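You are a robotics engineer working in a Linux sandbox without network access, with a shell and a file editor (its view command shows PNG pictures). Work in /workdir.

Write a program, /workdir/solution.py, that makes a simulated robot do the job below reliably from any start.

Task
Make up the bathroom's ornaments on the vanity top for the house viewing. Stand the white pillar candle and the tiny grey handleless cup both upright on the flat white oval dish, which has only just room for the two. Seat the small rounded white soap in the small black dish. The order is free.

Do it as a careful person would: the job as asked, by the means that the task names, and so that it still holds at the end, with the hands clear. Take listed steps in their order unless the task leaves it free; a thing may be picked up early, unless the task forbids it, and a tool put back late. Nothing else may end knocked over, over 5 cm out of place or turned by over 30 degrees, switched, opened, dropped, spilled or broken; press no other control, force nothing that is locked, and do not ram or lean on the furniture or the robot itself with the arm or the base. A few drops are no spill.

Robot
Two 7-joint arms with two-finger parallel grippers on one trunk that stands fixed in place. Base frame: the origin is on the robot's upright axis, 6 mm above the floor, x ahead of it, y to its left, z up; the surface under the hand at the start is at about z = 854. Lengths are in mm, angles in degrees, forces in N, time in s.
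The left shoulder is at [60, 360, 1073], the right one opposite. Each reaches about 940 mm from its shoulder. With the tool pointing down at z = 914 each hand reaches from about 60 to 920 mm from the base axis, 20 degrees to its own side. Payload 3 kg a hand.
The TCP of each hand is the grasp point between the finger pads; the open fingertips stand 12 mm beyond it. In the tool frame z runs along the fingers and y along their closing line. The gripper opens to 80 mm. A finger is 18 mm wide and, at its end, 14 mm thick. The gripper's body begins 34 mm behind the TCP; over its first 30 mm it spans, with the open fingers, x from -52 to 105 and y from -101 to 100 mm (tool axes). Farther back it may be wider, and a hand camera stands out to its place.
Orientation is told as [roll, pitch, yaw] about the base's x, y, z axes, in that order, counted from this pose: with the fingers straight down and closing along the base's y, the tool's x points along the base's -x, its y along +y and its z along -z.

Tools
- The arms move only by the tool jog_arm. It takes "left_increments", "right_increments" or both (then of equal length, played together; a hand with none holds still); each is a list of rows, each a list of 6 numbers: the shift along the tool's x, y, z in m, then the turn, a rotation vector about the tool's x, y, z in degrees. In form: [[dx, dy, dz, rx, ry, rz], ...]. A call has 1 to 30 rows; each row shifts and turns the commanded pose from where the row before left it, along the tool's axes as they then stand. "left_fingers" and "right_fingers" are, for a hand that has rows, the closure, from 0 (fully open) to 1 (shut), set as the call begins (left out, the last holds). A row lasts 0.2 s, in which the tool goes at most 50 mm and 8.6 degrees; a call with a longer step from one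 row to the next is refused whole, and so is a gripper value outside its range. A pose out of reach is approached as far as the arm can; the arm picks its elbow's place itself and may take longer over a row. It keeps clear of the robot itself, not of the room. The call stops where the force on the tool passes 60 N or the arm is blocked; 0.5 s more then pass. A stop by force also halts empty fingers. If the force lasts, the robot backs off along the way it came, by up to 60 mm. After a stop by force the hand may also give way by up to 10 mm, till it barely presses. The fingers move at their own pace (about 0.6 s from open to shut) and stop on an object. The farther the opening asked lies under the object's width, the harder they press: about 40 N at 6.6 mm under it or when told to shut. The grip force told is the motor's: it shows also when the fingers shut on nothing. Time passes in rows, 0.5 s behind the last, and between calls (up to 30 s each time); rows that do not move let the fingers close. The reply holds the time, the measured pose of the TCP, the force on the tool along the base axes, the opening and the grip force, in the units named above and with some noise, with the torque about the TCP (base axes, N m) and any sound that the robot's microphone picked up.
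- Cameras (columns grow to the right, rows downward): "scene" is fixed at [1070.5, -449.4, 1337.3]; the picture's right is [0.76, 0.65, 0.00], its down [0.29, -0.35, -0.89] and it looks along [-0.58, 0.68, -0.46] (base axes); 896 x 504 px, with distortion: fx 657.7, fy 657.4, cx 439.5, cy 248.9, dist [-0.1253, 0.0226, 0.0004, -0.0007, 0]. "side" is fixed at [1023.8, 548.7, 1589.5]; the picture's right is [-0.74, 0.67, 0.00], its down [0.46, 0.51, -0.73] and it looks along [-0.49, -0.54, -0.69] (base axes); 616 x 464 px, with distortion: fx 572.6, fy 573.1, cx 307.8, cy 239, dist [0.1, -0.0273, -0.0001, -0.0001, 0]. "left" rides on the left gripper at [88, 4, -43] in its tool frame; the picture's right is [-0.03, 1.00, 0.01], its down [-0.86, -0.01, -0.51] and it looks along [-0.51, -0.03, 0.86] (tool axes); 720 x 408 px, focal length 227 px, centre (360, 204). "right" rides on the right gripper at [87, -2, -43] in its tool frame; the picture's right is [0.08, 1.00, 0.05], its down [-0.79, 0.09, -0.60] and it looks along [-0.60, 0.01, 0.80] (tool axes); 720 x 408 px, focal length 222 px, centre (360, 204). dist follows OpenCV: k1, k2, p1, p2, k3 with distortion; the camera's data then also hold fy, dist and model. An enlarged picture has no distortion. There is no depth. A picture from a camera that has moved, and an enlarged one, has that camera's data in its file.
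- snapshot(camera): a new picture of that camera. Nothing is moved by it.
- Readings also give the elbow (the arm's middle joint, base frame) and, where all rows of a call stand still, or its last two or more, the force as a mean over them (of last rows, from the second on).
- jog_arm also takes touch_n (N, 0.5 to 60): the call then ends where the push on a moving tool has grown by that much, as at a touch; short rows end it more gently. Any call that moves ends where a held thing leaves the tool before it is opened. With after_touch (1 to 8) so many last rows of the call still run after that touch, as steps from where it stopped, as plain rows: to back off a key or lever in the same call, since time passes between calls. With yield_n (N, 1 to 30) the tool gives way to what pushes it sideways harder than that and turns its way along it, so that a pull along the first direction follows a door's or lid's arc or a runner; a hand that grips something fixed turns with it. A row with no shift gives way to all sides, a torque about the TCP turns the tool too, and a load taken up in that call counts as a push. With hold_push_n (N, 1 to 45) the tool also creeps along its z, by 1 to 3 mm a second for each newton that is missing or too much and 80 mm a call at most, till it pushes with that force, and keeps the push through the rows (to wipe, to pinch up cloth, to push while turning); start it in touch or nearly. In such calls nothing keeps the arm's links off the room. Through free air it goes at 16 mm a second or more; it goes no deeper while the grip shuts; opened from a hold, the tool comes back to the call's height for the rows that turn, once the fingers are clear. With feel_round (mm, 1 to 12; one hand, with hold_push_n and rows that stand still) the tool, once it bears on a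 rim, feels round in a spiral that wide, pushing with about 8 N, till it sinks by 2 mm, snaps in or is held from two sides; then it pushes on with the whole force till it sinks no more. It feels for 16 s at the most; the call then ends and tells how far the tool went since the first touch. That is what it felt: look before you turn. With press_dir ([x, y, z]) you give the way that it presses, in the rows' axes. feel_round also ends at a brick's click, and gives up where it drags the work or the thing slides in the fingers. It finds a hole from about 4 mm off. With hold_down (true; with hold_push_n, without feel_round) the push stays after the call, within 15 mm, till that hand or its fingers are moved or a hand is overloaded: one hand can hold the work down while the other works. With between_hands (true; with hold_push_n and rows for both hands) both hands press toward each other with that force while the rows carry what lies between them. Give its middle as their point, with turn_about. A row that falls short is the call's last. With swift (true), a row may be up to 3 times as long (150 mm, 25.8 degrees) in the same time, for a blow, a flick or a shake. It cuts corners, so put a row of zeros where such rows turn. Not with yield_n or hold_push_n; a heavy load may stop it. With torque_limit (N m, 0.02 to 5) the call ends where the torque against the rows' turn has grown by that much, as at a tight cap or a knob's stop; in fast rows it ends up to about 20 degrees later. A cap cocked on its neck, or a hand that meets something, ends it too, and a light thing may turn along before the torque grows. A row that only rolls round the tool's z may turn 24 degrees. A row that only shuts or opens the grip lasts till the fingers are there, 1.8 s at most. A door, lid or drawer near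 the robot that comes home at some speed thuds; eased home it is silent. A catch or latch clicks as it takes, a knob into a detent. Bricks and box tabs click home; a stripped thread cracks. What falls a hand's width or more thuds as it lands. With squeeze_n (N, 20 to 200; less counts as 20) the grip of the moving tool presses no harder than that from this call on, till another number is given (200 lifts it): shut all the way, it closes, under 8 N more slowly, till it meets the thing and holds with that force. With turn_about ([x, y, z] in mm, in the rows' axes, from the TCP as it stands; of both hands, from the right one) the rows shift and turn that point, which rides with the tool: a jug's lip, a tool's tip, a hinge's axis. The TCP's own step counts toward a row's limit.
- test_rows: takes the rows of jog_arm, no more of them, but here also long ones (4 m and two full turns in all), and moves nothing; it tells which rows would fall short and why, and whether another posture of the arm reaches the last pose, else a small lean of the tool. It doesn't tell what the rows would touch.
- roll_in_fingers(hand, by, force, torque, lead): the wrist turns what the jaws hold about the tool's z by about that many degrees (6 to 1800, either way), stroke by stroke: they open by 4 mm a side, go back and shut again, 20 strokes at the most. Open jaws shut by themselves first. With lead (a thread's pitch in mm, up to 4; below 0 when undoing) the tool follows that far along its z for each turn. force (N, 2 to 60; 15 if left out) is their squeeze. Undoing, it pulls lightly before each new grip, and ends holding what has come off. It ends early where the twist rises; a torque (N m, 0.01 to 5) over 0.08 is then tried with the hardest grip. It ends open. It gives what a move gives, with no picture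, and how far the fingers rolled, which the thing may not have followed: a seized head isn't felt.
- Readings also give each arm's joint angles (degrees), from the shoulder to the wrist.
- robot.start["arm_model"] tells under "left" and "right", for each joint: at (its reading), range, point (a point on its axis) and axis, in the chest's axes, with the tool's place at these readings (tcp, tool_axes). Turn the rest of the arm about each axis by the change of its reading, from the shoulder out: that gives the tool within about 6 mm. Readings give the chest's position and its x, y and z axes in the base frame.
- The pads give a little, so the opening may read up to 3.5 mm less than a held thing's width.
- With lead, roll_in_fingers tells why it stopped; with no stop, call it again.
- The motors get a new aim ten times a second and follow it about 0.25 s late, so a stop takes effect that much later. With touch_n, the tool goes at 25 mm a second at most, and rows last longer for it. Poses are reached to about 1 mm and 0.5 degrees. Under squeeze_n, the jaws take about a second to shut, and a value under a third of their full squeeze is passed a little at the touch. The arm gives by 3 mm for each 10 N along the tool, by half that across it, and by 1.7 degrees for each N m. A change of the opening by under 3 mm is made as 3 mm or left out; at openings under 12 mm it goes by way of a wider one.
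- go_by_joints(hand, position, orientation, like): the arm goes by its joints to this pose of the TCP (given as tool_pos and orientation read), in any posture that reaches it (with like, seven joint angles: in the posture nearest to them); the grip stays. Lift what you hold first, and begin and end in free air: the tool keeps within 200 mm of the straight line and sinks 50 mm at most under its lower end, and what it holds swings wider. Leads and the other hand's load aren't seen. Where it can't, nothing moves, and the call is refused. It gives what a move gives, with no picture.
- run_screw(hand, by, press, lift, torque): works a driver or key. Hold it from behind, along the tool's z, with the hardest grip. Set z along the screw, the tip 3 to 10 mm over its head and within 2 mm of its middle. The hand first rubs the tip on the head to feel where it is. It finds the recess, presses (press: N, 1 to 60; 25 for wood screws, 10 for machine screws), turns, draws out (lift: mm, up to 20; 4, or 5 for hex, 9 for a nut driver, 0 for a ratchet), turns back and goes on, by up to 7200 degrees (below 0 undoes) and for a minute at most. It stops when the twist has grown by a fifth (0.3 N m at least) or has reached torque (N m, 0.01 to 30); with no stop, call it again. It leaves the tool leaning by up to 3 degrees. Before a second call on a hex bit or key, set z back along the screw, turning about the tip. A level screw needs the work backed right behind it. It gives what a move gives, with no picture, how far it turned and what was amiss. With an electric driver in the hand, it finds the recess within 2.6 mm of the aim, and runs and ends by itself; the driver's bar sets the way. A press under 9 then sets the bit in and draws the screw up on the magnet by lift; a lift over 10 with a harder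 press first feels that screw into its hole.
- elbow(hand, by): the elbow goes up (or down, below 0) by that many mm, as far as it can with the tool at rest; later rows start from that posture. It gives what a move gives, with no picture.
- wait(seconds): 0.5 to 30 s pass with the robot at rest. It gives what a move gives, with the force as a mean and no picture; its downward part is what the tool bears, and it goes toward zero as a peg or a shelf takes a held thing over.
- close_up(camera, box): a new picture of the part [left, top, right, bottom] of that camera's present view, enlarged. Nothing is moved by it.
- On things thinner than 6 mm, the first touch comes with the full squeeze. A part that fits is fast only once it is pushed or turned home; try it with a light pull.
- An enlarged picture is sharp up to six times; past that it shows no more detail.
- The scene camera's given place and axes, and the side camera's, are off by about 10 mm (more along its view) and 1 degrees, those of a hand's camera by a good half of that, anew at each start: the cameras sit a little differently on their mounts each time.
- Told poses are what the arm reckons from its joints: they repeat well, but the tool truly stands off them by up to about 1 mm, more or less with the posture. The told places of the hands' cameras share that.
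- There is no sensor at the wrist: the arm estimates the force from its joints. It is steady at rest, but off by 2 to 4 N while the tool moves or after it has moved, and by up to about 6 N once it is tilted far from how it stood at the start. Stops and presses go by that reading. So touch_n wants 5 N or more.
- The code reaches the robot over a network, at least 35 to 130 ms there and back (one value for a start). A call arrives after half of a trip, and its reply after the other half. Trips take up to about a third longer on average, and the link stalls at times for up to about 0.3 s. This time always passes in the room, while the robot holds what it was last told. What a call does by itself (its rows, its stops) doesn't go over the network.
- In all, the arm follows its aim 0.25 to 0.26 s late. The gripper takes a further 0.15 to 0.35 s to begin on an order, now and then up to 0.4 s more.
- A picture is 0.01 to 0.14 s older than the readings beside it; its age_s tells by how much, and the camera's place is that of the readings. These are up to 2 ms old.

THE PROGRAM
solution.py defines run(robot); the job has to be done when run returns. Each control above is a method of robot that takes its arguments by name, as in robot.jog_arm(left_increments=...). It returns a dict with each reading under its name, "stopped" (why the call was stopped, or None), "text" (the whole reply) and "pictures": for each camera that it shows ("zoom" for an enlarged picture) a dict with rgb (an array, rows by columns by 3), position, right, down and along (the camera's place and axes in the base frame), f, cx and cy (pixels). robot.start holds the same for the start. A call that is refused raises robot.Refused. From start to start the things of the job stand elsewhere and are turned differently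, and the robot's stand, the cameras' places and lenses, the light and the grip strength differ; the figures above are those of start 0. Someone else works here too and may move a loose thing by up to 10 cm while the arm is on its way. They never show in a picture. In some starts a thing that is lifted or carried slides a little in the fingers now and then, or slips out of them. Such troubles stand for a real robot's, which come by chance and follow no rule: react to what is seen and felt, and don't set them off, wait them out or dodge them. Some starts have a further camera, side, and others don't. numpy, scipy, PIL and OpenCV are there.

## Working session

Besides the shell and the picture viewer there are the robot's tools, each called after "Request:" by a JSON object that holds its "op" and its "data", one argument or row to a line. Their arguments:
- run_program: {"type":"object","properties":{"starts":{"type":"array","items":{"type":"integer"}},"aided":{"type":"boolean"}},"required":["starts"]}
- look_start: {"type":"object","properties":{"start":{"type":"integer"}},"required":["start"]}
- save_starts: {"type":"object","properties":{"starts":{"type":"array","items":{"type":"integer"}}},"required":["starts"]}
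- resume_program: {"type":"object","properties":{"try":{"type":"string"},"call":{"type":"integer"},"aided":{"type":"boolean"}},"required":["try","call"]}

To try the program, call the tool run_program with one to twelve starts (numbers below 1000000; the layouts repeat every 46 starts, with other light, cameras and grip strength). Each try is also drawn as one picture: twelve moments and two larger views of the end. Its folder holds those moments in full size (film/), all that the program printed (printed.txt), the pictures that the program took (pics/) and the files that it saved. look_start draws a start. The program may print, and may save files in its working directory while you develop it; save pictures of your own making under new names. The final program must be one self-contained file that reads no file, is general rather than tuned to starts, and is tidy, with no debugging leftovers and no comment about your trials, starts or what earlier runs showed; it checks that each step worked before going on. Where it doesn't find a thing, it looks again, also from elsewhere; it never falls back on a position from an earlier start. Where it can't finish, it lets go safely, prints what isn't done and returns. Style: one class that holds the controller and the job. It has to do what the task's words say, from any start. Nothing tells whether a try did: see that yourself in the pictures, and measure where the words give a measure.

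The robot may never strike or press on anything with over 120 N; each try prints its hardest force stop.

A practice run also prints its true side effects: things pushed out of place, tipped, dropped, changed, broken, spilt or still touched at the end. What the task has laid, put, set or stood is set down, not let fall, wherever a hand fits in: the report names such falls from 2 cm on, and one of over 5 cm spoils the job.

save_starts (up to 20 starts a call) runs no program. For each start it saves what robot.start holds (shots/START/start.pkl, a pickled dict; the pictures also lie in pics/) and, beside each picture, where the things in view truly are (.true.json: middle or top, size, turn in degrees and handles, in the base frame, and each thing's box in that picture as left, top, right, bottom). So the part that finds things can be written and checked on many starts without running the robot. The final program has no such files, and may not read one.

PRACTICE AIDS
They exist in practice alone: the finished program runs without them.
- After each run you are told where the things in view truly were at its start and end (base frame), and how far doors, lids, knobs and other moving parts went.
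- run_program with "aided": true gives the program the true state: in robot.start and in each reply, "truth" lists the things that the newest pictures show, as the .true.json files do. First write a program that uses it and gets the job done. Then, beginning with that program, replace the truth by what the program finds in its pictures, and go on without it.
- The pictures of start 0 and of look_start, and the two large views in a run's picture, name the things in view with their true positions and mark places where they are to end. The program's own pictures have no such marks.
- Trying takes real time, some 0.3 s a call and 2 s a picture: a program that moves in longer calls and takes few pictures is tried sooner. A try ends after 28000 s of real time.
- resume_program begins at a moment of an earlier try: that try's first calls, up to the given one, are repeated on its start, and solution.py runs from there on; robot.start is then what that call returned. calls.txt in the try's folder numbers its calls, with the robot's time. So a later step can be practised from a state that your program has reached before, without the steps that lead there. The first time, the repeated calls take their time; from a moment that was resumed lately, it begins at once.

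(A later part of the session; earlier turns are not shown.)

```bash
cd /workdir; mkdir -p dev; cat > dev/summ.py <<'E'
import json,pickle,sys,glob,os
for s in sorted(int(x) for x in os.listdir('shots')):
    d=pickle.load(open(f'shots/{s}/start.pkl','rb'))
    th={}
    for f in glob.glob(f'shots/{s}/pics/*.true.json'):
        for t in json.load(open(f))['things']: th[t['name']]=t
    print('==',s,'L',d['left_tool_pos'],d['left_orientation'],'R',d['right_tool_pos'],d['right_orientation'],'scene',d['pictures']['scene']['position'],d['pictures']['scene']['rgb'].shape, d['pictures']['left']['rgb'].shape,d['pictures']['left']['f'],d['pictures']['right']['f'])
    for n in ['pillar candle','votive cup','guest soap','oval candle dish','small soap dish']:
        t=th.pop(n,None)
        print('  ',n,t and (t['centre'],t['size'],t['yaw'],t['tilt'],t['foot_top_z']))
    print('    ',[(n,t.get('centre',t.get('top')),t.get('size')) for n,t in th.items()])
E
python3 dev/summ.py
```

```text
== 0 L [552.5, 410.0, 1088.2] [-0.1, 0.0, 0.0] R [566.5, -120.2, 1122.5] [0.0, 0.0, 0.0] scene [1070.5 -449.4 1337.3] (504, 896, 3) (408, 720, 3) 227.1 222.5
   pillar candle ([702.0, -87.0, 893.0], [50.0, 50.0, 77.0], -113.0, 0, [854.0, 931.0])
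   votive cup ([838.0, 6.0, 880.0], [42.0, 41.0, 52.0], 7.0, 0, [854.0, 906.0])
   guest soap ([772.0, 258.0, 873.0], [50.0, 42.0, 38.0], 97.0, 0, [854.0, 892.0])
   oval candle dish ([630.0, 276.0, 860.0], [120.0, 70.0, 12.0], 25.0, 0, [854.0, 866.0])
   small soap dish ([627.0, -100.0, 860.0], [67.0, 62.0, 12.0], 110.0, 0, [854.0, 866.0])
     [('guest soap dish', [627.0, -100.0, 858.0], [43.0, 40.0]), ('lid', [618.0, 24.0, 984.0], [33.0, 33.0, 20.0]), ('medicine bottle', [618.0, 24.0, 922.0], [54.0, 54.0, 136.0]), ('measuring jug', [884.0, 478.0, 927.0], [173.0, 120.0, 145.0]), ('sponge', [857.0, 614.0, 871.0], None), ('wide-tooth comb', [907.0, -109.0, 857.0], [170.0, 45.0, 5.0])]
== 1 L [612.9, 274.1, 1168.6] [0.0, 0.0, 0.1] R [597.9, -241.3, 1147.7] [0.1, 0.0, 0.0] scene [1146.  -540.4 1227.1] (504, 896, 3) (408, 720, 3) 206.5 195.1
   pillar candle ([763.0, 293.0, 908.0], [50.0, 50.0, 77.0], -74.0, 0, [869.0, 946.0])
   votive cup ([700.0, 21.0, 895.0], [42.0, 41.0, 52.0], 77.0, 0, [869.0, 922.0])
   guest soap ([808.0, -189.0, 888.0], [50.0, 42.0, 38.0], 50.0, 0, [869.0, 907.0])
   oval candle dish ([691.0, 155.0, 875.0], [120.0, 70.0, 12.0], -36.0, 0, [869.0, 881.0])
   small soap dish ([803.0, -84.0, 875.0], [67.0, 62.0, 12.0], 79.0, 0, [869.0, 881.0])
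     [('guest soap dish', [803.0, -84.0, 873.0], [43.0, 40.0]), ('body lotion pump bottle pump', [648.0, -114.0, 1068.0], None), ('body lotion pump bottle', [640.0, -120.0, 958.0], [72.0, 72.0, 177.0]), ('measuring jug', [927.0, 434.0, 942.0], [173.0, 120.0, 145.0])]
== 2 L [527.1, 187.2, 1142.8] [0.0, 0.0, 0.0] R [537.2, -233.0, 1098.5] [0.0, 0.0, 0.0] scene [ 101.2  697.2 1349.9] (504, 896, 3) (408, 720, 3) 203.5 202.9
   pillar candle ([758.0, 415.0, 900.0], [50.0, 50.0, 77.0], -153.0, 0, [861.0, 938.0])
   votive cup ([603.0, -217.0, 888.0], [42.0, 41.0, 52.0], 163.0, 0, [861.0, 914.0])
   guest soap ([587.0, -318.0, 880.0], [50.0, 42.0, 38.0], 85.0, 0, [861.0, 899.0])
   oval candle dish ([758.0, 167.0, 867.0], [120.0, 70.0, 12.0], 91.0, 0, [861.0, 873.0])
   small soap dish ([765.0, -97.0, 867.0], [67.0, 62.0, 12.0], 116.0, 0, [861.0, 873.0])
     [('guest soap dish', [765.0, -97.0, 865.0], [43.0, 40.0]), ('wide-tooth comb', [885.0, -170.0, 864.0], [170.0, 45.0, 5.0]), ('hair dryer', [930.0, -414.0, 892.0], [196.0, 213.0, 82.0])]
== 3 L [513.3, 163.5, 1104.2] [0.0, 0.1, 0.0] R [543.9, -318.6, 1123.4] [0.0, 0.0, 0.0] scene [1055.5 -668.1 1239.7] (504, 896, 3) (408, 720, 3) 224.7 188.8
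   pillar candle ([577.0, 21.0, 902.0], [50.0, 50.0, 77.0], -14.0, 0, [864.0, 941.0])
   votive cup ([692.0, 200.0, 890.0], [42.0, 41.0, 52.0], -4.0, 0, [864.0, 916.0])
   guest soap ([626.0, -357.0, 883.0], [50.0, 42.0, 38.0], 42.0, 0, [864.0, 902.0])
   oval candle dish ([707.0, 75.0, 870.0], [120.0, 70.0, 12.0], 124.0, 0, [864.0, 876.0])
   small soap dish ([748.0, -293.0, 870.0], [67.0, 62.0, 12.0], 3.0, 0, [864.0, 876.0])
     [('guest soap dish', [748.0, -293.0, 868.0], [43.0, 40.0]), ('lid', [601.0, -146.0, 1066.0], [38.0, 38.0, 30.0]), ('mouthwash bottle', [601.0, -146.0, 971.0], [76.0, 76.0, 213.0]), ('hair dryer', [936.0, -437.0, 894.0], [196.0, 213.0, 82.0])]
== 4 L [542.9, 322.0, 1104.3] [0.0, 0.0, 0.1] R [501.0, -154.1, 1162.6] [0.0, 0.0, 0.1] scene [ 959.6  751.2 1192.6] (504, 896, 3) (408, 720, 3) 216.9 183.1
   pillar candle ([647.0, -16.0, 901.0], [50.0, 50.0, 77.0], 75.0, 0, [862.0, 939.0])
   votive cup ([587.0, 150.0, 888.0], [42.0, 41.0, 52.0], -22.0, 0, [862.0, 914.0])
   guest soap ([771.0, -108.0, 881.0], [50.0, 42.0, 38.0], -137.0, 0, [862.0, 900.0])
   oval candle dish ([733.0, 119.0, 868.0], [120.0, 70.0, 12.0], 29.0, 0, [862.0, 874.0])
   small soap dish ([687.0, -83.0, 868.0], [67.0, 62.0, 12.0], -168.0, 0, [862.0, 874.0])
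     [('guest soap dish', [687.0, -83.0, 866.0], [43.0, 40.0]), ('shampoo cap', [673.0, -262.0, 1073.0], [35.0, 35.0, 31.0]), ('lid', [720.0, 370.0, 953.0], [44.0, 44.0, 18.0]), ('pill bottle', [720.0, 370.0, 910.0], [52.0, 52.0, 96.0]), ('shampoo bottle', [673.0, -262.0, 970.0], [88.0, 53.0, 216.0])]
== 5 L [484.9, 203.7, 1135.2] [0.0, 0.0, 0.0] R [499.9, -162.7, 1186.2] [0.0, 0.0, 0.1] scene [1001.8 -626.3 1185.7] (504, 896, 3) (408, 720, 3) 206.0 185.6
   pillar candle ([751.0, -43.0, 889.0], [50.0, 50.0, 77.0], 25.0, 0, [850.0, 927.0])
   votive cup ([665.0, 270.0, 876.0], [42.0, 41.0, 52.0], 73.0, 0, [850.0, 903.0])
   guest soap ([825.0, -148.0, 869.0], [50.0, 42.0, 38.0], -122.0, 0, [850.0, 888.0])
   oval candle dish ([792.0, 141.0, 856.0], [120.0, 70.0, 12.0], 31.0, 0, [850.0, 862.0])
   small soap dish ([611.0, -70.0, 856.0], [67.0, 62.0, 12.0], 108.0, 0, [850.0, 862.0])
     [('guest soap dish', [611.0, -70.0, 854.0], [43.0, 40.0])]
== 6 L [556.4, 301.6, 1144.3] [0.0, 0.0, 0.0] R [511.0, -250.6, 1111.1] [-0.1, 0.0, 0.0] scene [1195.8 -637.2 1165.4] (504, 896, 3) (408, 720, 3) 209.1 225.6
   pillar candle ([657.0, -7.0, 904.0], [50.0, 50.0, 77.0], 175.0, 0, [865.0, 942.0])
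   votive cup ([763.0, -342.0, 891.0], [42.0, 41.0, 52.0], 163.0, 0, [865.0, 918.0])
   guest soap ([819.0, 320.0, 884.0], [50.0, 42.0, 38.0], 39.0, 0, [865.0, 903.0])
   oval candle dish ([717.0, 122.0, 871.0], [120.0, 70.0, 12.0], -168.0, 0, [865.0, 877.0])
   small soap dish ([791.0, -57.0, 871.0], [67.0, 62.0, 12.0], 25.0, 0, [865.0, 877.0])
     [('guest soap dish', [791.0, -57.0, 869.0], [43.0, 40.0]), ('lid', [617.0, -355.0, 956.0], [44.0, 44.0, 18.0]), ('pill bottle', [617.0, -355.0, 913.0], [52.0, 52.0, 96.0]), ('measuring jug', [904.0, 426.0, 938.0], [173.0, 120.0, 145.0])]
== 7 L [584.8, 379.1, 1126.3] [0.0, 0.0, 0.0] R [562.5, -213.0, 1154.7] [-0.1, 0.1, -0.1] scene [ 718.5  839.  1247.1] (504, 896, 3) (408, 720, 3) 200.3 225.6
   pillar candle ([883.0, -61.0, 901.0], [50.0, 50.0, 77.0], 76.0, 0, [863.0, 940.0])
   votive cup ([641.0, 326.0, 889.0], [42.0, 41.0, 52.0], 109.0, 0, [863.0, 915.0])
   guest soap ([733.0, -128.0, 882.0], [50.0, 42.0, 38.0], 125.0, 0, [863.0, 901.0])
   oval candle dish ([638.0, 98.0, 869.0], [120.0, 70.0, 12.0], -8.0, 0, [863.0, 875.0])
   small soap dish None
     [('guest soap dish', [850.0, 28.0, 867.0], [43.0, 40.0]), ('junior shampoo bottle flip lid', [737.0, 448.0, 1063.0], None), ('junior shampoo bottle', [737.0, 448.0, 960.0], [76.0, 44.0, 195.0]), ('measuring jug', [926.0, 539.0, 935.0], [173.0, 120.0, 145.0])]
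== 8 L [634.4, 170.5, 1154.2] [-0.1, 0.0, 0.1] R [612.9, -258.0, 1104.6] [0.0, 0.0, 0.0] scene [1093.6  657.3 1233.6] (504, 896, 3) (408, 720, 3) 214.2 225.9
   pillar candle ([804.0, -185.0, 904.0], [50.0, 50.0, 77.0], 90.0, 0, [866.0, 942.0])
   votive cup ([746.0, -244.0, 892.0], [42.0, 41.0, 52.0], -14.0, 0, [866.0, 918.0])
   guest soap ([625.0, 312.0, 885.0], [50.0, 42.0, 38.0], -31.0, 0, [866.0, 904.0])
   oval candle dish ([615.0, 21.0, 871.0], [120.0, 70.0, 12.0], -92.0, 0, [866.0, 877.0])
   small soap dish ([635.0, -208.0, 871.0], [67.0, 62.0, 12.0], 46.0, 0, [866.0, 877.0])
     [('guest soap dish', [635.0, -208.0, 870.0], [43.0, 40.0]), ('hair dryer', [928.0, -417.0, 896.0], [196.0, 213.0, 82.0]), ('box of gauze pads', [678.0, 479.0, 918.0], [72.0, 26.0, 105.0]), ('measuring jug', [907.0, 381.0, 938.0], [173.0, 120.0, 145.0]), ('wide-tooth comb', [924.0, -159.0, 868.0], [170.0, 45.0, 5.0]), ('hair dryer switch', [945.0, -462.0, 913.0], None), ('face cloth', [975.0, 121.0, 869.0], None)]
== 9 L [632.8, 282.1, 1094.0] [0.0, 0.0, 0.0] R [608.4, -285.7, 1179.9] [0.0, 0.0, 0.0] scene [ 5.0000e-01 -5.8980e+02  1.1687e+03] (504, 896, 3) (408, 720, 3) 191.0 216.4
   pillar candle ([663.0, -8.0, 902.0], [50.0, 50.0, 77.0], 74.0, 0, [864.0, 940.0])
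   votive cup ([748.0, 218.0, 890.0], [42.0, 41.0, 52.0], 7.0, 0, [864.0, 916.0])
   guest soap ([697.0, -250.0, 883.0], [50.0, 42.0, 38.0], -148.0, 0, [864.0, 902.0])
   oval candle dish ([555.0, 85.0, 870.0], [120.0, 70.0, 12.0], -116.0, 0, [864.0, 876.0])
   small soap dish ([704.0, -91.0, 870.0], [67.0, 62.0, 12.0], -64.0, 0, [864.0, 875.0])
     [('guest soap dish', [704.0, -91.0, 868.0], [43.0, 40.0]), ('toilet roll', [610.0, 337.0, 913.0], [106.0, 103.0, 98.0]), ('measuring jug', [807.0, 443.0, 936.0], [173.0, 120.0, 145.0]), ('face cloth', [937.0, 165.0, 867.0], None), ('hair dryer', [929.0, -375.0, 894.0], [196.0, 213.0, 82.0]), ('sponge', [821.0, 573.0, 880.0], None), ('top left vanity drawer', [804.0, 131.0, 745.0], None)]
== 10 L [629.7, 246.7, 1109.5] [0.0, 0.0, 0.0] R [542.9, -237.3, 1112.5] [0.0, 0.0, 0.0] scene [ 956.9  706.9 1200.8] (504, 896, 3) (408, 720, 3) 195.6 207.5
   pillar candle ([584.0, -178.0, 893.0], [50.0, 50.0, 77.0], 6.0, 0, [854.0, 931.0])
   votive cup ([579.0, 255.0, 880.0], [42.0, 41.0, 52.0], 73.0, 0, [854.0, 907.0])
   guest soap ([789.0, -279.0, 873.0], [50.0, 42.0, 38.0], 10.0, 0, [854.0, 892.0])
   oval candle dish ([725.0, 115.0, 860.0], [120.0, 70.0, 12.0], 173.0, 0, [854.0, 866.0])
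   small soap dish ([707.0, -195.0, 860.0], [67.0, 62.0, 12.0], -145.0, 0, [854.0, 866.0])
     [('guest soap dish', [707.0, -195.0, 858.0], [43.0, 40.0]), ('box of bandages', [552.0, 389.0, 907.0], [72.0, 26.0, 105.0]), ('toilet roll', [724.0, 393.0, 904.0], [106.0, 104.0, 98.0]), ('measuring jug', [861.0, 455.0, 927.0], [173.0, 120.0, 145.0]), ('face cloth', [943.0, 181.0, 857.0], None), ('top left vanity drawer', [812.0, 139.0, 736.0], None), ('wide-tooth comb', [851.0, -94.0, 857.0], [170.0, 45.0, 5.0]), ('sponge', [803.0, 581.0, 871.0], None)]
== 11 L [592.5, 274.6, 1207.8] [-0.1, 0.0, 0.0] R [661.1, -166.4, 1176.4] [0.2, 0.1, 0.0] scene [1074.4  725.7 1247. ] (504, 896, 3) (408, 720, 3) 201.3 224.6
   pillar candle ([531.0, -29.0, 908.0], [50.0, 50.0, 77.0], -72.0, 0, [869.0, 946.0])
   votive cup ([506.0, 409.0, 895.0], [42.0, 41.0, 52.0], 20.0, 0, [869.0, 922.0])
   guest soap ([552.0, -293.0, 888.0], [50.0, 42.0, 38.0], -70.0, 0, [869.0, 907.0])
   oval candle dish ([685.0, 179.0, 875.0], [120.0, 70.0, 12.0], -28.0, 0, [869.0, 881.0])
   small soap dish ([779.0, -19.0, 875.0], [67.0, 62.0, 12.0], -177.0, 0, [869.0, 881.0])
     [('guest soap dish', [779.0, -19.0, 873.0], [43.0, 40.0]), ('wide-tooth comb', [875.0, -85.0, 872.0], [170.0, 45.0, 5.0]), ('hair dryer', [951.0, -314.0, 899.0], [196.0, 213.0, 82.0]), ('measuring jug', [862.0, 476.0, 942.0], [173.0, 120.0, 145.0]), ('hair dryer switch', [973.0, -356.0, 917.0], None)]
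== 12 L [535.2, 204.0, 1125.0] [0.0, 0.1, -0.1] R [489.7, -176.2, 1125.4] [0.0, 0.0, -0.1] scene [1116.1 -550.5 1324.1] (504, 896, 3) (408, 720, 3) 191.5 216.0
   pillar candle ([737.0, 107.0, 905.0], [50.0, 50.0, 77.0], 17.0, 0, [867.0, 943.0])
   votive cup ([739.0, -281.0, 893.0], [42.0, 41.0, 52.0], -65.0, 0, [867.0, 919.0])
   guest soap ([569.0, -95.0, 886.0], [50.0, 42.0, 38.0], 169.0, 0, [867.0, 905.0])
   oval candle dish ([631.0, 261.0, 873.0], [120.0, 70.0, 12.0], -122.0, 0, [867.0, 879.0])
   small soap dish ([781.0, -95.0, 873.0], [67.0, 62.0, 12.0], 101.0, 0, [867.0, 878.0])
     [('guest soap dish', [781.0, -95.0, 871.0], [43.0, 40.0]), ('box of bandages', [570.0, -289.0, 919.0], [72.0, 26.0, 105.0]), ('measuring jug', [816.0, 398.0, 939.0], [173.0, 120.0, 145.0]), ('funnel', [664.0, 510.0, 929.0], [135.0, 115.0, 125.0])]
== 13 L [483.2, 280.6, 1201.6] [0.0, 0.0, -0.1] R [516.9, -125.7, 1181.0] [0.0, 0.0, 0.0] scene [ 707.5  883.1 1258.4] (504, 896, 3) (408, 720, 3) 230.1 219.2
   pillar candle ([791.0, 403.0, 904.0], [50.0, 50.0, 77.0], -5.0, 0, [866.0, 942.0])
   votive cup ([654.0, -78.0, 892.0], [42.0, 41.0, 52.0], -81.0, 0, [866.0, 918.0])
   guest soap ([760.0, -178.0, 885.0], [50.0, 42.0, 38.0], 43.0, 0, [866.0, 904.0])
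   oval candle dish ([614.0, 65.0, 872.0], [120.0, 70.0, 12.0], -74.0, 0, [866.0, 878.0])
   small soap dish ([732.0, -10.0, 872.0], [67.0, 62.0, 12.0], 179.0, 0, [866.0, 878.0])
     [('guest soap dish', [732.0, -10.0, 870.0], [43.0, 40.0]), ('lid', [781.0, 232.0, 995.0], [33.0, 33.0, 20.0]), ('medicine bottle', [781.0, 232.0, 934.0], [54.0, 54.0, 136.0])]
== 14 L [583.9, 186.9, 1172.2] [0.1, -0.1, -0.1] R [578.0, -272.5, 1140.0] [0.0, -0.1, 0.0] scene [1087.4 -592.2 1165.9] (504, 896, 3) (408, 720, 3) 206.4 224.3
   pillar candle ([637.0, -278.0, 891.0], [50.0, 50.0, 77.0], -23.0, 0, [853.0, 930.0])
   votive cup ([617.0, -208.0, 879.0], [42.0, 41.0, 52.0], -134.0, 0, [853.0, 905.0])
   guest soap ([600.0, 389.0, 872.0], [50.0, 42.0, 38.0], -81.0, 0, [853.0, 891.0])
   oval candle dish ([754.0, 57.0, 859.0], [120.0, 70.0, 12.0], -72.0, 0, [853.0, 865.0])
   small soap dish ([754.0, -182.0, 859.0], [67.0, 62.0, 12.0], -130.0, 0, [853.0, 865.0])
     [('guest soap dish', [754.0, -182.0, 857.0], [43.0, 40.0]), ('cream cleanser flip lid', [629.0, 228.0, 1063.0], None), ('cream cleanser', [628.0, 228.0, 956.0], [80.0, 46.0, 205.0]), ('measuring jug', [896.0, 348.0, 925.0], [173.0, 120.0, 145.0]), ('hair dryer', [920.0, -464.0, 883.0], [196.0, 213.0, 82.0]), ('wide-tooth comb', [906.0, -243.0, 855.0], [170.0, 45.0, 5.0]), ('lid', [740.0, 559.0, 982.0], [33.0, 33.0, 20.0])]
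== 15 L [423.2, 297.0, 1089.7] [0.1, 0.0, 0.0] R [544.1, -131.3, 1173.9] [0.0, 0.0, 0.0] scene [ 308.8  866.3 1183.7] (504, 896, 3) (408, 720, 3) 212.8 212.2
   pillar candle ([706.0, 5.0, 890.0], [50.0, 50.0, 77.0], 102.0, 0, [852.0, 928.0])
   votive cup ([599.0, 422.0, 878.0], [42.0, 41.0, 52.0], 18.0, 0, [852.0, 904.0])
   guest soap ([752.0, -290.0, 871.0], [50.0, 42.0, 38.0], -111.0, 0, [852.0, 890.0])
   oval candle dish ([647.0, 152.0, 858.0], [120.0, 70.0, 12.0], 145.0, 0, [852.0, 864.0])
   small soap dish None
     [('guest soap dish', [831.0, 130.0, 856.0], [43.0, 40.0]), ('lid', [652.0, 606.0, 996.0], [48.0, 48.0, 43.0]), ('toilet roll', [767.0, 374.0, 901.0], [105.0, 102.0, 97.0]), ('hair spray can', [652.0, 606.0, 929.0], [48.0, 48.0, 154.0])]
== 16 L [501.5, 131.2, 1149.1] [0.0, 0.0, 0.0] R [480.4, -319.7, 1160.8] [0.0, -0.1, -0.1] scene [ 196.4  830.7 1321.3] (504, 896, 3) (408, 720, 3) 217.4 204.9
   pillar candle ([584.0, -296.0, 895.0], [50.0, 50.0, 77.0], -81.0, 0, [857.0, 934.0])
   votive cup ([570.0, 394.0, 883.0], [42.0, 41.0, 52.0], 13.0, 0, [857.0, 909.0])
   guest soap ([716.0, -401.0, 876.0], [50.0, 42.0, 38.0], 140.0, 0, [857.0, 895.0])
   oval candle dish ([594.0, -98.0, 863.0], [120.0, 70.0, 12.0], 32.0, 0, [857.0, 869.0])
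   small soap dish ([731.0, -202.0, 863.0], [67.0, 62.0, 12.0], 180.0, 0, [857.0, 869.0])
     [('guest soap dish', [731.0, -202.0, 861.0], [43.0, 40.0]), ('shower gel bottle flip lid', [574.0, 121.0, 1038.0], None), ('shampoo cap', [663.0, 244.0, 1068.0], [35.0, 35.0, 31.0]), ('shower gel bottle', [574.0, 121.0, 945.0], [68.0, 42.0, 175.0]), ('shampoo bottle', [663.0, 244.0, 965.0], [88.0, 53.0, 216.0])]
== 17 L [632.6, 241.9, 1175.2] [0.0, 0.0, 0.1] R [503.1, -275.8, 1120.5] [0.0, 0.0, 0.0] scene [ 519.5  647.  1364.7] (504, 896, 3) (408, 720, 3) 206.4 228.1
   pillar candle ([610.0, -163.0, 898.0], [50.0, 50.0, 77.0], 94.0, 0, [860.0, 937.0])
   votive cup ([659.0, 201.0, 886.0], [42.0, 41.0, 52.0], -24.0, 0, [860.0, 912.0])
   guest soap ([568.0, -408.0, 879.0], [50.0, 42.0, 38.0], -9.0, 0, [860.0, 898.0])
   oval candle dish ([765.0, 119.0, 866.0], [120.0, 70.0, 12.0], 51.0, 0, [860.0, 872.0])
   small soap dish ([667.0, -43.0, 866.0], [67.0, 62.0, 12.0], 11.0, 0, [860.0, 872.0])
     [('guest soap dish', [667.0, -43.0, 864.0], [43.0, 40.0]), ('lid', [752.0, -378.0, 1100.0], [40.0, 40.0, 24.0]), ('cleaner bottle', [752.0, -378.0, 984.0], [100.0, 62.0, 248.0]), ('toilet roll', [781.0, -204.0, 910.0], [107.0, 104.0, 99.0]), ('measuring jug', [874.0, 397.0, 933.0], [173.0, 120.0, 145.0])]
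== 18 L [526.5, 201.1, 1171.7] [0.0, 0.0, 0.0] R [607.2, -267.3, 1187.5] [0.0, 0.0, 0.0] scene [1042.4 -730.1 1373.7] (504, 896, 3) (408, 720, 3) 186.8 218.7
   pillar candle ([607.0, 121.0, 889.0], [50.0, 50.0, 77.0], -7.0, 0, [850.0, 927.0])
   votive cup ([602.0, -108.0, 876.0], [42.0, 41.0, 52.0], -2.0, 0, [850.0, 902.0])
   guest soap ([738.0, -422.0, 869.0], [50.0, 42.0, 38.0], -169.0, 0, [850.0, 888.0])
   oval candle dish ([776.0, 187.0, 856.0], [120.0, 70.0, 12.0], -97.0, 0, [850.0, 862.0])
   small soap dish ([719.0, -39.0, 856.0], [67.0, 62.0, 12.0], -171.0, 0, [850.0, 862.0])
     [('guest soap dish', [719.0, -39.0, 854.0], [43.0, 40.0]), ('shampoo cap', [657.0, -264.0, 1061.0], [35.0, 35.0, 31.0]), ('shampoo bottle', [657.0, -264.0, 958.0], [88.0, 53.0, 216.0])]
== 19 L [453.6, 376.1, 1148.6] [-0.1, 0.0, 0.0] R [565.6, -152.7, 1097.0] [0.0, 0.0, 0.0] scene [ 901.9  841.6 1149.7] (504, 896, 3) (408, 720, 3) 191.5 198.6
   pillar candle ([684.0, 11.0, 891.0], [50.0, 50.0, 77.0], 8.0, 0, [853.0, 929.0])
   votive cup ([559.0, 445.0, 879.0], [42.0, 41.0, 52.0], 120.0, 0, [853.0, 905.0])
   guest soap ([596.0, -137.0, 872.0], [50.0, 42.0, 38.0], 72.0, 0, [853.0, 891.0])
   oval candle dish ([653.0, 192.0, 859.0], [120.0, 70.0, 12.0], 155.0, 0, [853.0, 864.0])
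   small soap dish ([569.0, 66.0, 859.0], [67.0, 62.0, 12.0], -169.0, 0, [853.0, 864.0])
     [('guest soap dish', [569.0, 66.0, 857.0], [43.0, 40.0]), ('toilet roll', [664.0, -270.0, 902.0], [108.0, 105.0, 100.0]), ('wide-tooth comb', [889.0, -33.0, 855.0], [170.0, 45.0, 5.0])]
```

```bash
cd /workdir; cat > dev/mont.py <<'E'
import cv2,sys,numpy as np
def mont(files,out,cols=3,w=660):
    ims=[]
    for f in files:
        im=cv2.imread(f) if isinstance(f,str) else f
        im=cv2.resize(im,(w,int(im.shape[0]*w/im.shape[1])),interpolation=cv2.INTER_AREA if w<im.shape[1] else cv2.INTER_CUBIC)
        if isinstance(f,str): cv2.putText(im,f[-34:],(4,14),0,0.45,(0,255,255),1)
        ims.append(im)
    h=max(i.shape[0] for i in ims)
    rows=(len(ims)+cols-1)//cols
    M=np.zeros((rows*h,cols*w,3),np.uint8)
    for k,i in enumerate(ims): M[k//cols*h:k//cols*h+i.shape[0],k%cols*w:k%cols*w+w]=i
    cv2.imwrite(out,M)
if __name__=='__main__':
    mont(sys.argv[4:],sys.argv[1],int(sys.argv[2]),int(sys.argv[3]))
E
python3 dev/mont.py dev/m1.jpg 3 660 $(for i in 1 2 3 4 5 6 7 8 9 10 11 12; do echo shots/$i/pics/000_scene.png; done)
```

```text
(no output)
```

View /workdir/dev/m1.jpg

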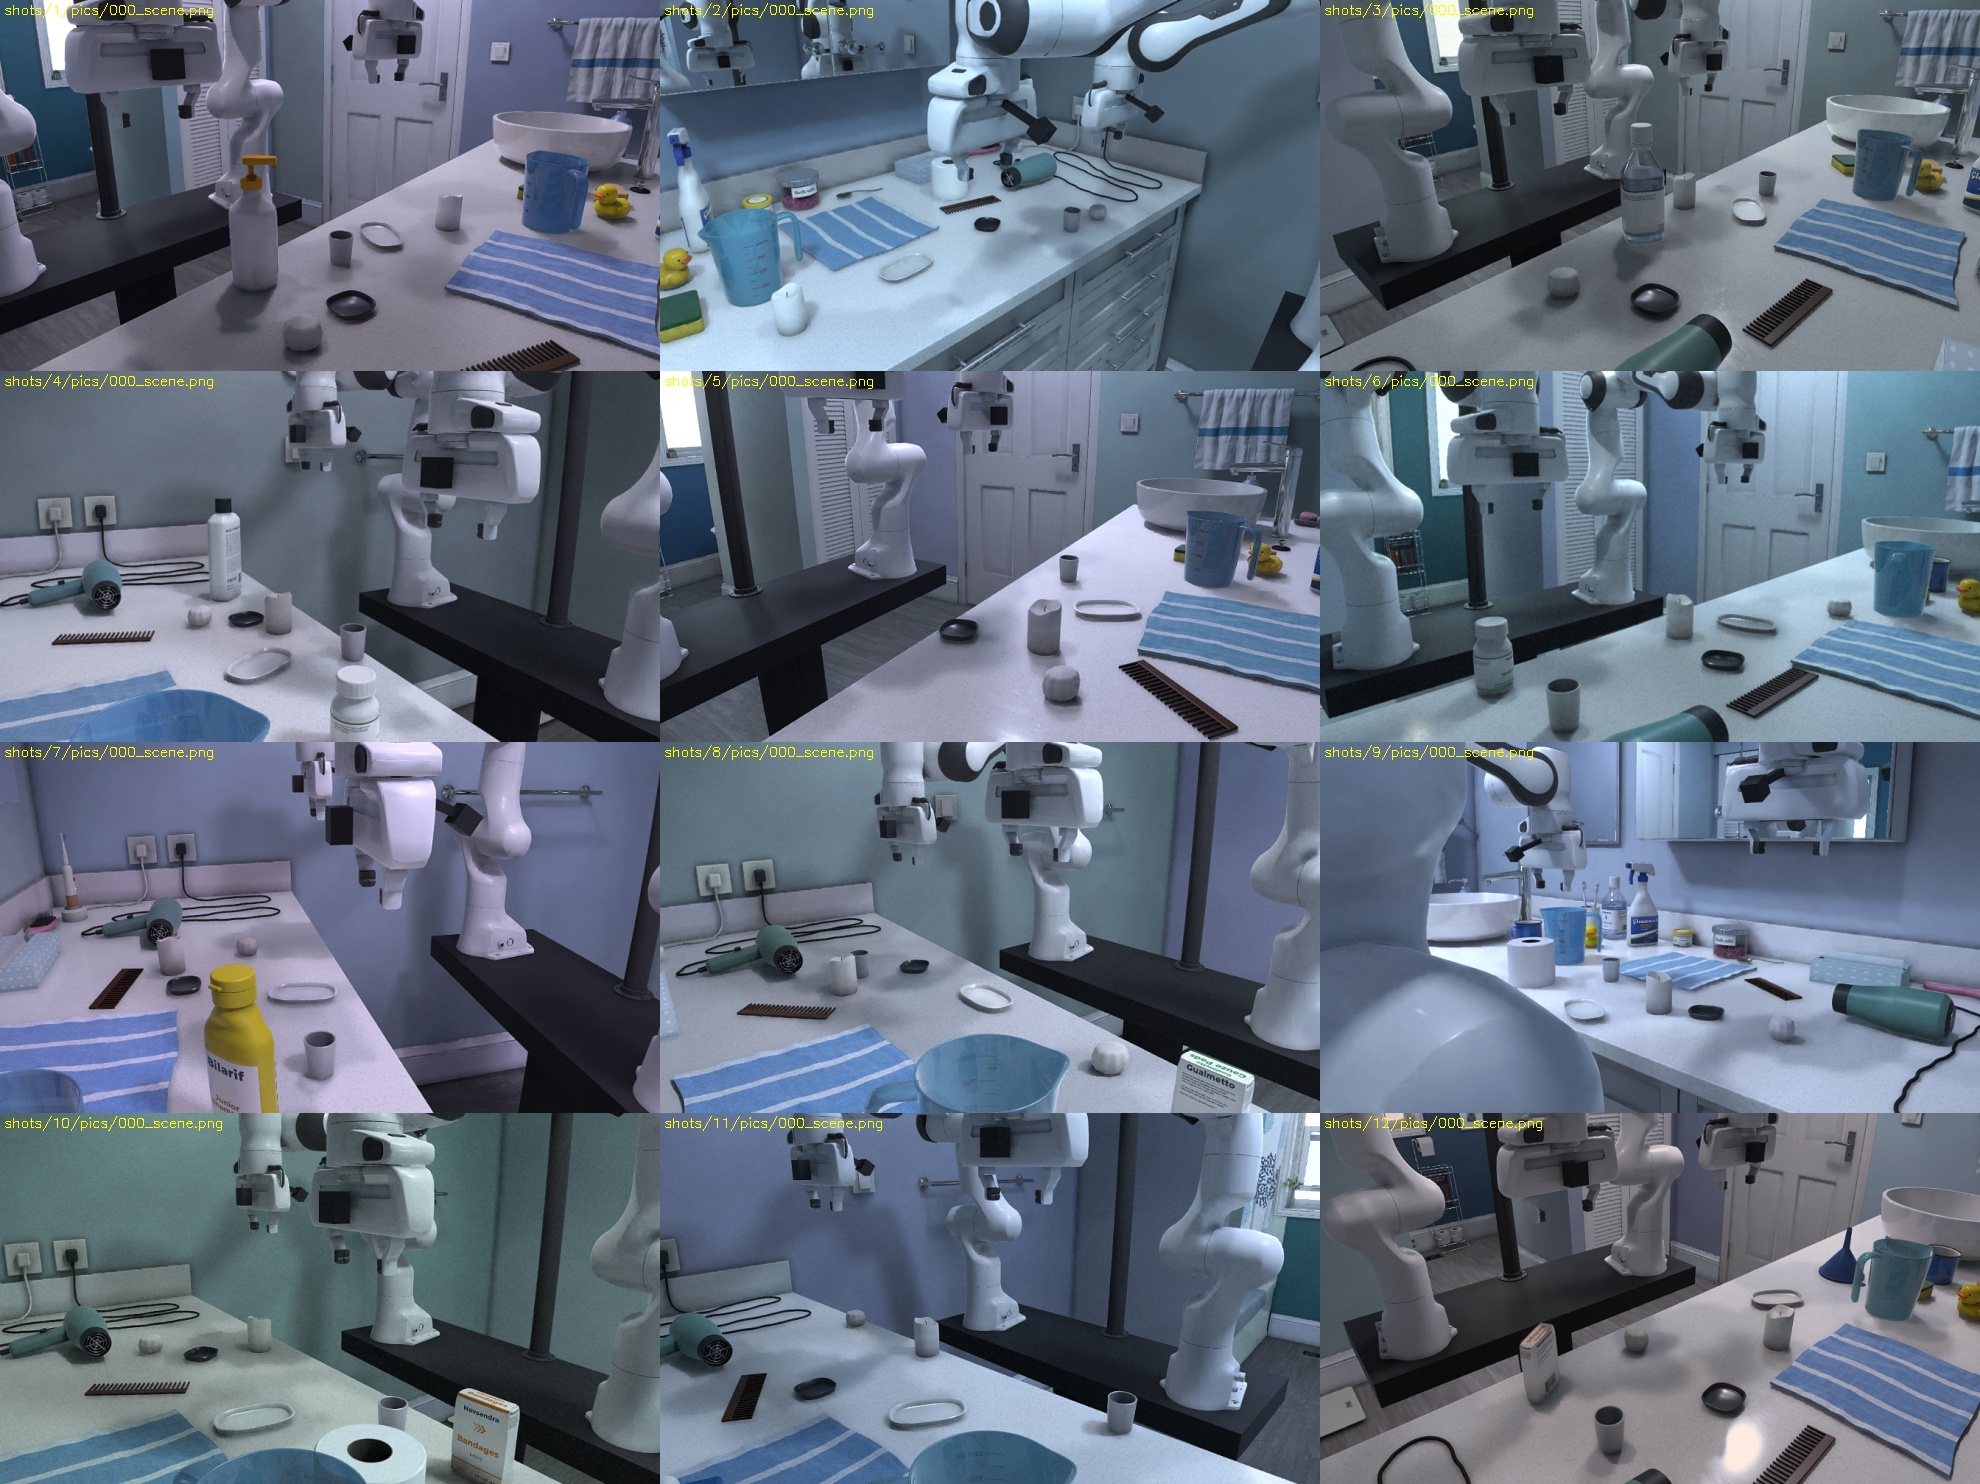

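View /workdir/dev/m1.jpg

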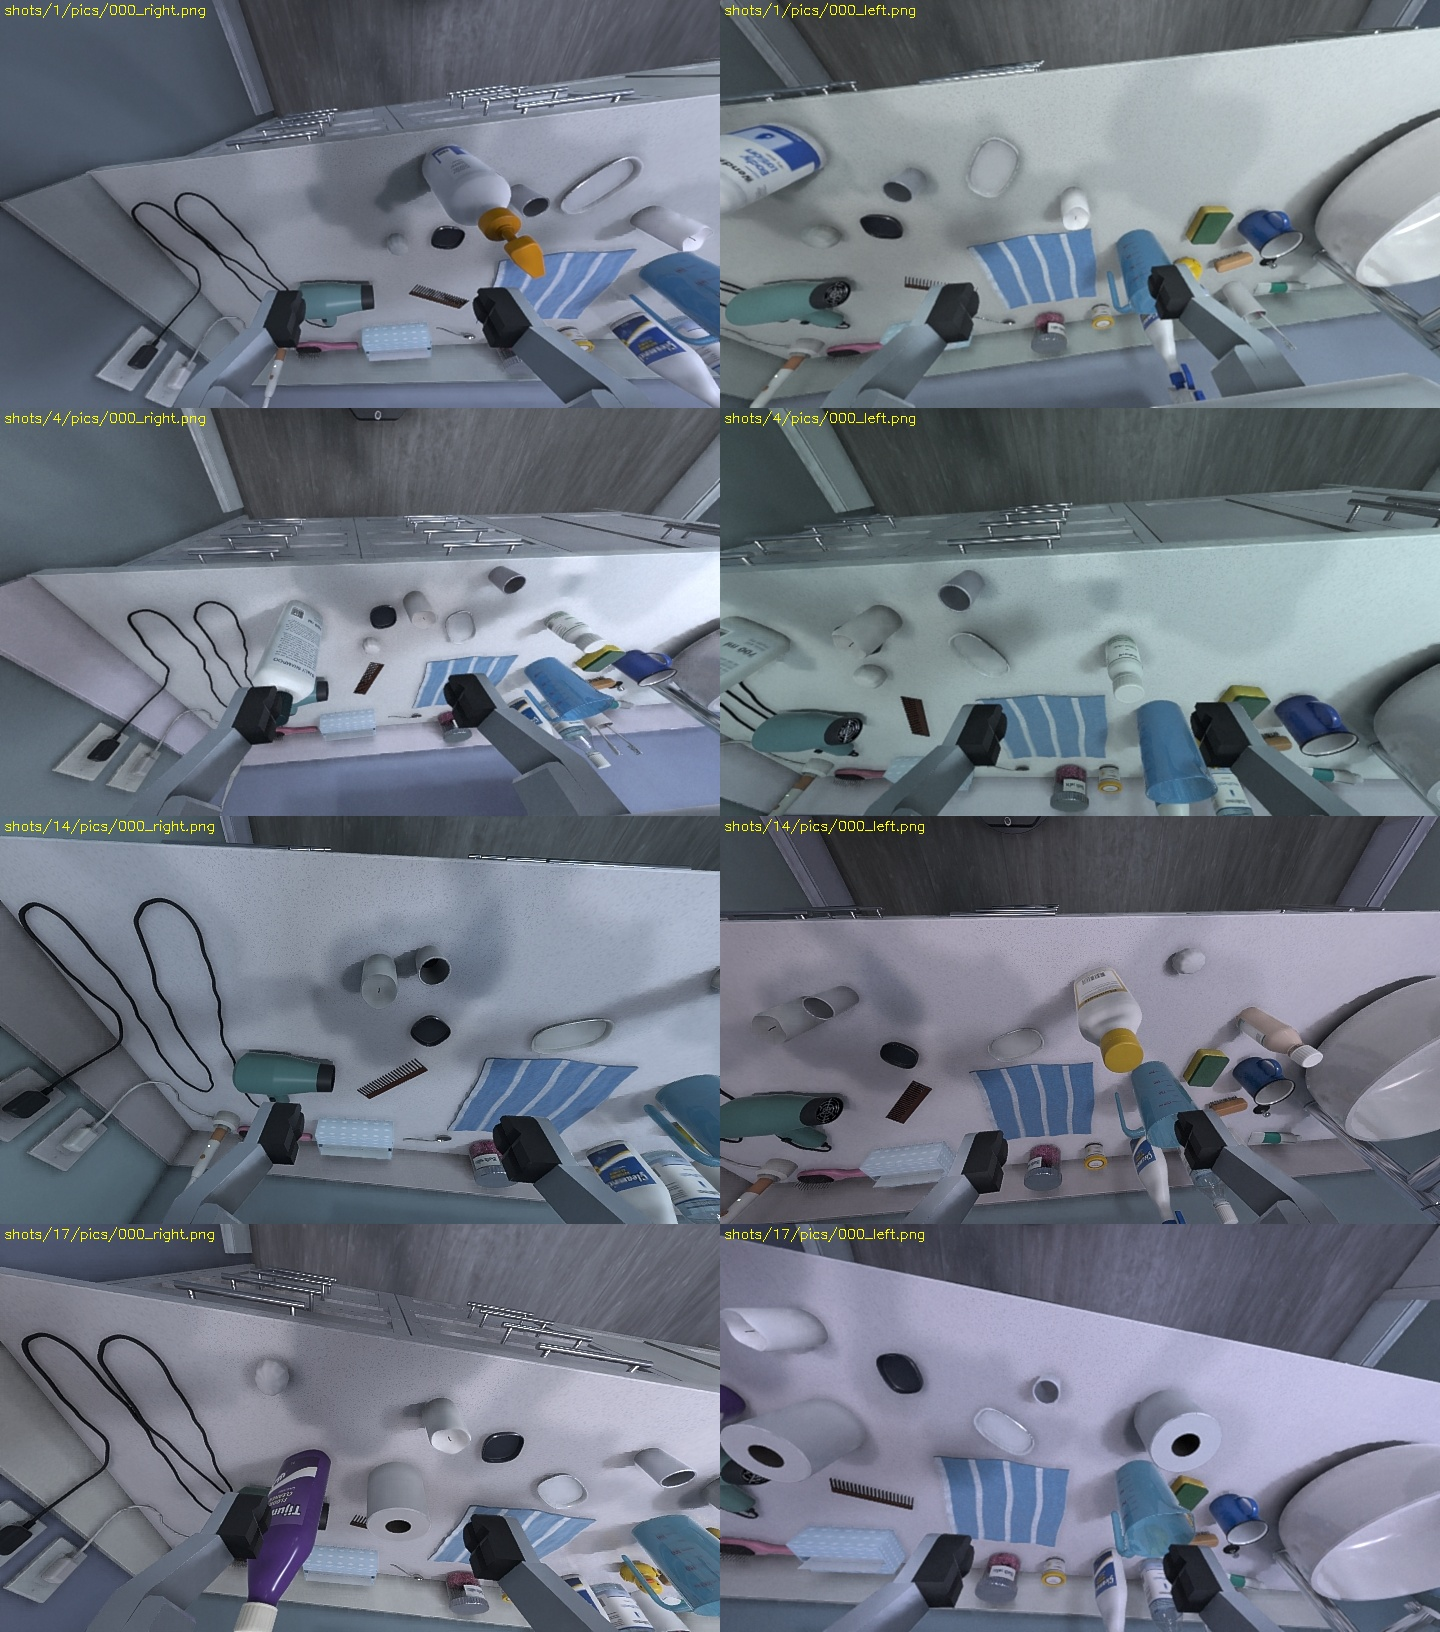

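```bash
cd /workdir; cat > solution.py <<'E'
import numpy as np, pickle, time, os, sys
from scipy.spatial.transform import Rotation as Rot
D=np.diag([-1.,1,-1])
def RR(o): return Rot.from_euler('xyz',o,degrees=True).as_matrix()@D
def run(robot):
    st=robot.start; last=[st]
    print(os.getcwd(), os.cpu_count(), sys.version)
    print(st['truth'])
    th={t['name']:t for t in (st['truth']['things'] if isinstance(st['truth'],dict) else st['truth'])}
    log=[]
    def pose(h): return np.array(last[0][h+'_tool_pos']),RR(last[0][h+'_orientation'])
    def move(h,p,o,**k):
        p0,R0=pose(h); R1=RR(o); p=np.array(p,float)
        rv=Rot.from_matrix(R0.T@R1).as_rotvec()
        n=int(max(1,np.ceil(np.linalg.norm(p-p0)/40),np.ceil(np.degrees(np.linalg.norm(rv))/8)))
        rows=[]
        for i in range(n):
            R=R0@Rot.from_rotvec(rv*i/n).as_matrix()
            rows.append(list(R.T@(p-p0)/n/1000)+list(np.degrees(rv)/n))
        t=time.time()
        r=robot.jog_arm(**{h+'_increments':rows},**k); last[0]=r
        print('move',h,p,o,'->',r[h+'_tool_pos'],r[h+'_orientation'],r[h+'_joint angles'],r[h+'_ft_force'],r['stopped'],r['clock'],list(r.get('pictures',{})),round(time.time()-t,2))
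        return r
    def zoom(c,pic,P,rad):
        v=np.array(P)-pic['position']; z=v@pic['along']; u=pic['cx']+pic['f']*(v@pic['right'])/z; w=pic['cy']+pic['f']*(v@pic['down'])/z
        s=rad*pic['f']/z
        t=time.time()
        box=[int(u-s),int(w-s),int(u+s),int(w+s)]
        try: r=robot.close_up(camera=c,box=box)
        except robot.Refused as e: print('ref',e); return
        z=r['pictures']['zoom']; print('zoom',box,{k:(v.shape if k=='rgb' else v) for k,v in z.items()},list(r.keys()),time.time()-t)
    zoom('scene',st['pictures']['scene'],np.array(st['right_tool_pos'])+[0,0,30],120)
    zoom('scene',st['pictures']['scene'],np.array(st['left_tool_pos'])+[0,0,30],100)
    r=move('right',[600,-100,1180],[0,0,0]); print(r['text']); print(r.keys())
    r=robot.wait(seconds=0.5); print(r['text'])
    t=time.time(); r=robot.snapshot(camera='right'); print(r['text'],r.keys(),time.time()-t); pic=r['pictures']['right']
    for box in ([180,0,540,204],[200,0,520,280],[0,0,720,408],[240,60,480,196]):
        t=time.time(); z=robot.close_up(camera='right',box=box)['pictures']['zoom']; print(box,{k:(v.shape if k=='rgb' else v) for k,v in z.items()},time.time()-t)
    for n in ['pillar candle','votive cup','small soap dish']: zoom('right',pic,th[n]['centre'],70)
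    move('right',[450,-350,1180],[0,0,0])
    move('left',[680,270,1050],[0,0,0])
    pic=robot.snapshot(camera='left')['pictures']['left']
    for n in ['guest soap','oval candle dish']: zoom('left',pic,th[n]['centre'],70)
    for n in ['pillar candle','votive cup','small soap dish','guest soap','oval candle dish']: zoom('scene',st['pictures']['scene'],th[n]['centre'],65)
    move('left',[680,270,1150],[0,0,0])
    for y in (90,180,90,0,-90,-110):
        move('left',[600,200,1100],[0,0,y])
        if y in(90,180,-90): zoom('scene',st['pictures']['scene'],[600,200,1100],90)
E
```

```text
(no output)
```

Request:
{"op": "run_program", "data": {
  "starts": [0],
  "aided": true
}}

```text
start 0: the program ran to its end; ended at 27 s after 33 calls; force stops 0; side effects: none; picture: runs/002_start0/film.png
truly, at the start (base frame, mm): pillar candle middle [702.0, -87.0, 893.0], turned -113.0 degrees; oval candle dish middle [630.0, 276.0, 860.0], turned 25.0 degrees; votive cup middle [838.0, 6.0, 880.0], turned 7.0 degrees; guest soap middle [772.0, 258.0, 873.0], turned 97.0 degrees; guest soap dish top [627.0, -100.0, 858.0], turned 110.0 degrees; lid middle [618.0, 24.0, 984.0], turned -90.0 degrees; medicine bottle middle [618.0, 24.0, 922.0], turned -90.0 degrees; small soap dish middle [627.0, -100.0, 860.0], turned 110.0 degrees; measuring jug middle [884.0, 478.0, 927.0], turned -108.0 degrees; sponge middle [857.0, 614.0, 871.0]; wide-tooth comb middle [907.0, -109.0, 857.0], turned -86.0 degrees
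truly, at the end (base frame, mm): pillar candle middle [702.0, -87.0, 893.0], turned -113.0 degrees; oval candle dish middle [630.0, 276.0, 860.0], turned 25.0 degrees; votive cup middle [838.0, 6.0, 880.0], turned 7.0 degrees; guest soap middle [772.0, 258.0, 873.0], turned 97.0 degrees; guest soap dish top [627.0, -100.0, 858.0], turned 110.0 degrees; lid middle [618.0, 24.0, 984.0], turned -90.0 degrees; medicine bottle middle [618.0, 24.0, 922.0], turned -90.0 degrees; small soap dish middle [627.0, -100.0, 860.0], turned 110.0 degrees; top left vanity drawer middle [836.0, 172.0, 736.0], slid to 0.0 (shut 0.0, open 615.0); measuring jug middle [884.0, 478.0, 927.0], turned -108.0 degrees; face cloth middle [970.0, 204.0, 857.0], its own corners [[1120.0, 61.0, 857.0], [1114.0, 343.0, 858.0], [829.0, 342.0, 857.0], [835.0, 60.0, 859.0]], 100% lying open
truly, parts that move: top left vanity drawer slides from 0 (shut) to 615 (open) mm: 0 at the start, 0 to 0 on the way, 0 at the end
00.1, 1099.8] [0.0, 0.0, 90.4] [11.9, 1.6, 4.6, 112.3, -0.2, 66.1, 106.9] [0.7, 2.4, 0.7] None 12.4 [] 1.92
zoom [415, 54, 560, 198] {'position': array([1070.5, -449.4, 1337.3]), 'right': array([0.7632, 0.6461, 0.    ]), 'down': array([ 0.2942, -0.3475, -0.8903]), 'along': array([-0.5753,  0.6795, -0.4553]), 'f': 2258.6, 'cx': 280.1, 'cy': 680.5, 'age_s': 0.044, 'rgb': (506, 896, 3)} ['stopped', 'text', '3.43 times; it has an f, cx and cy of its own', 'truth', 'pictures'] 0.8331499099731445
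move left [ 600.  200. 1100.] [0, 0, 180] -> [599.9, 200.0, 1099.7] [-0.2, -0.1, 148.7] [72.9, 98.6, -126.3, 105.4, 89.0, 127.0, 118.6] [-0.3, 1.5, 0.0] None 17.8 [] 3.65
zoom [415, 54, 560, 198] {'position': array([1070.5, -449.4, 1337.3]), 'right': array([0.7632, 0.6461, 0.    ]), 'down': array([ 0.2942, -0.3475, -0.8903]), 'along': array([-0.5753,  0.6795, -0.4553]), 'f': 2258.6, 'cx': 280.1, 'cy': 680.5, 'age_s': 0.027, 'rgb': (506, 896, 3)} ['stopped', 'text', '3.43 times; it has an f, cx and cy of its own', 'truth', 'pictures'] 0.8618245124816895
move left [ 600.  200. 1100.] [0, 0, 90] -> [599.7, 200.0, 1099.4] [0.0, 0.4, 90.1] [83.2, 80.6, -113.5, 106.3, 74.0, 109.6, 62.3] [0.0, 0.9, -0.1] None 20.0 [] 1.6
zoom [415, 54, 560, 198] {'position': array([1070.5, -449.4, 1337.3]), 'right': array([0.7632, 0.6461, 0.    ]), 'down': array([ 0.2942, -0.3475, -0.8903]), 'along': array([-0.5753,  0.6795, -0.4553]), 'f': 2258.6, 'cx': 280.1, 'cy': 680.5, 'age_s': 0.046, 'rgb': (506, 896, 3)} ['stopped', 'text', '3.43 times; it has an f, cx and cy of its own', 'truth', 'pictures'] 0.620180606842041
move left [ 600.  200. 1100.] [0, 0, 0] -> [600.0, 200.0, 1100.3] [0.1, 0.0, -0.2] [86.4, 72.8, -109.3, 106.5, 67.4, 102.5, -25.8] [0.2, 0.7, 0.8] None 23.0 [] 2.23
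move left [ 600.  200. 1100.] [0, 0, -90] -> [600.3, 200.0, 1100.1] [0.0, -0.1, -90.2] [90.4, 61.0, -103.9, 107.6, 58.4, 93.1, -111.8] [0.3, 2.0, 0.4] None 26.0 [] 2.05
zoom [415, 54, 560, 198] {'position': array([1070.5, -449.4, 1337.3]), 'right': array([0.7632, 0.6461, 0.    ]), 'down': array([ 0.2942, -0.3475, -0.8903]), 'along': array([-0.5753,  0.6795, -0.4553]), 'f': 2258.6, 'cx': 280.1, 'cy': 680.5, 'age_s': 0.042, 'rgb': (506, 896, 3)} ['stopped', 'text', '3.43 times; it has an f, cx and cy of its own', 'truth', 'pictures'] 0.6034235954284668
move left [ 600.  200. 1100.] [0, 0, -110] -> [599.7, 199.9, 1100.5] [-0.2, 0.1, -109.8] [91.2, 58.4, -102.8, 107.7, 56.0, 91.2, -130.3] [0.0, 0.9, 0.3] None 27.3 [] 0.84
```

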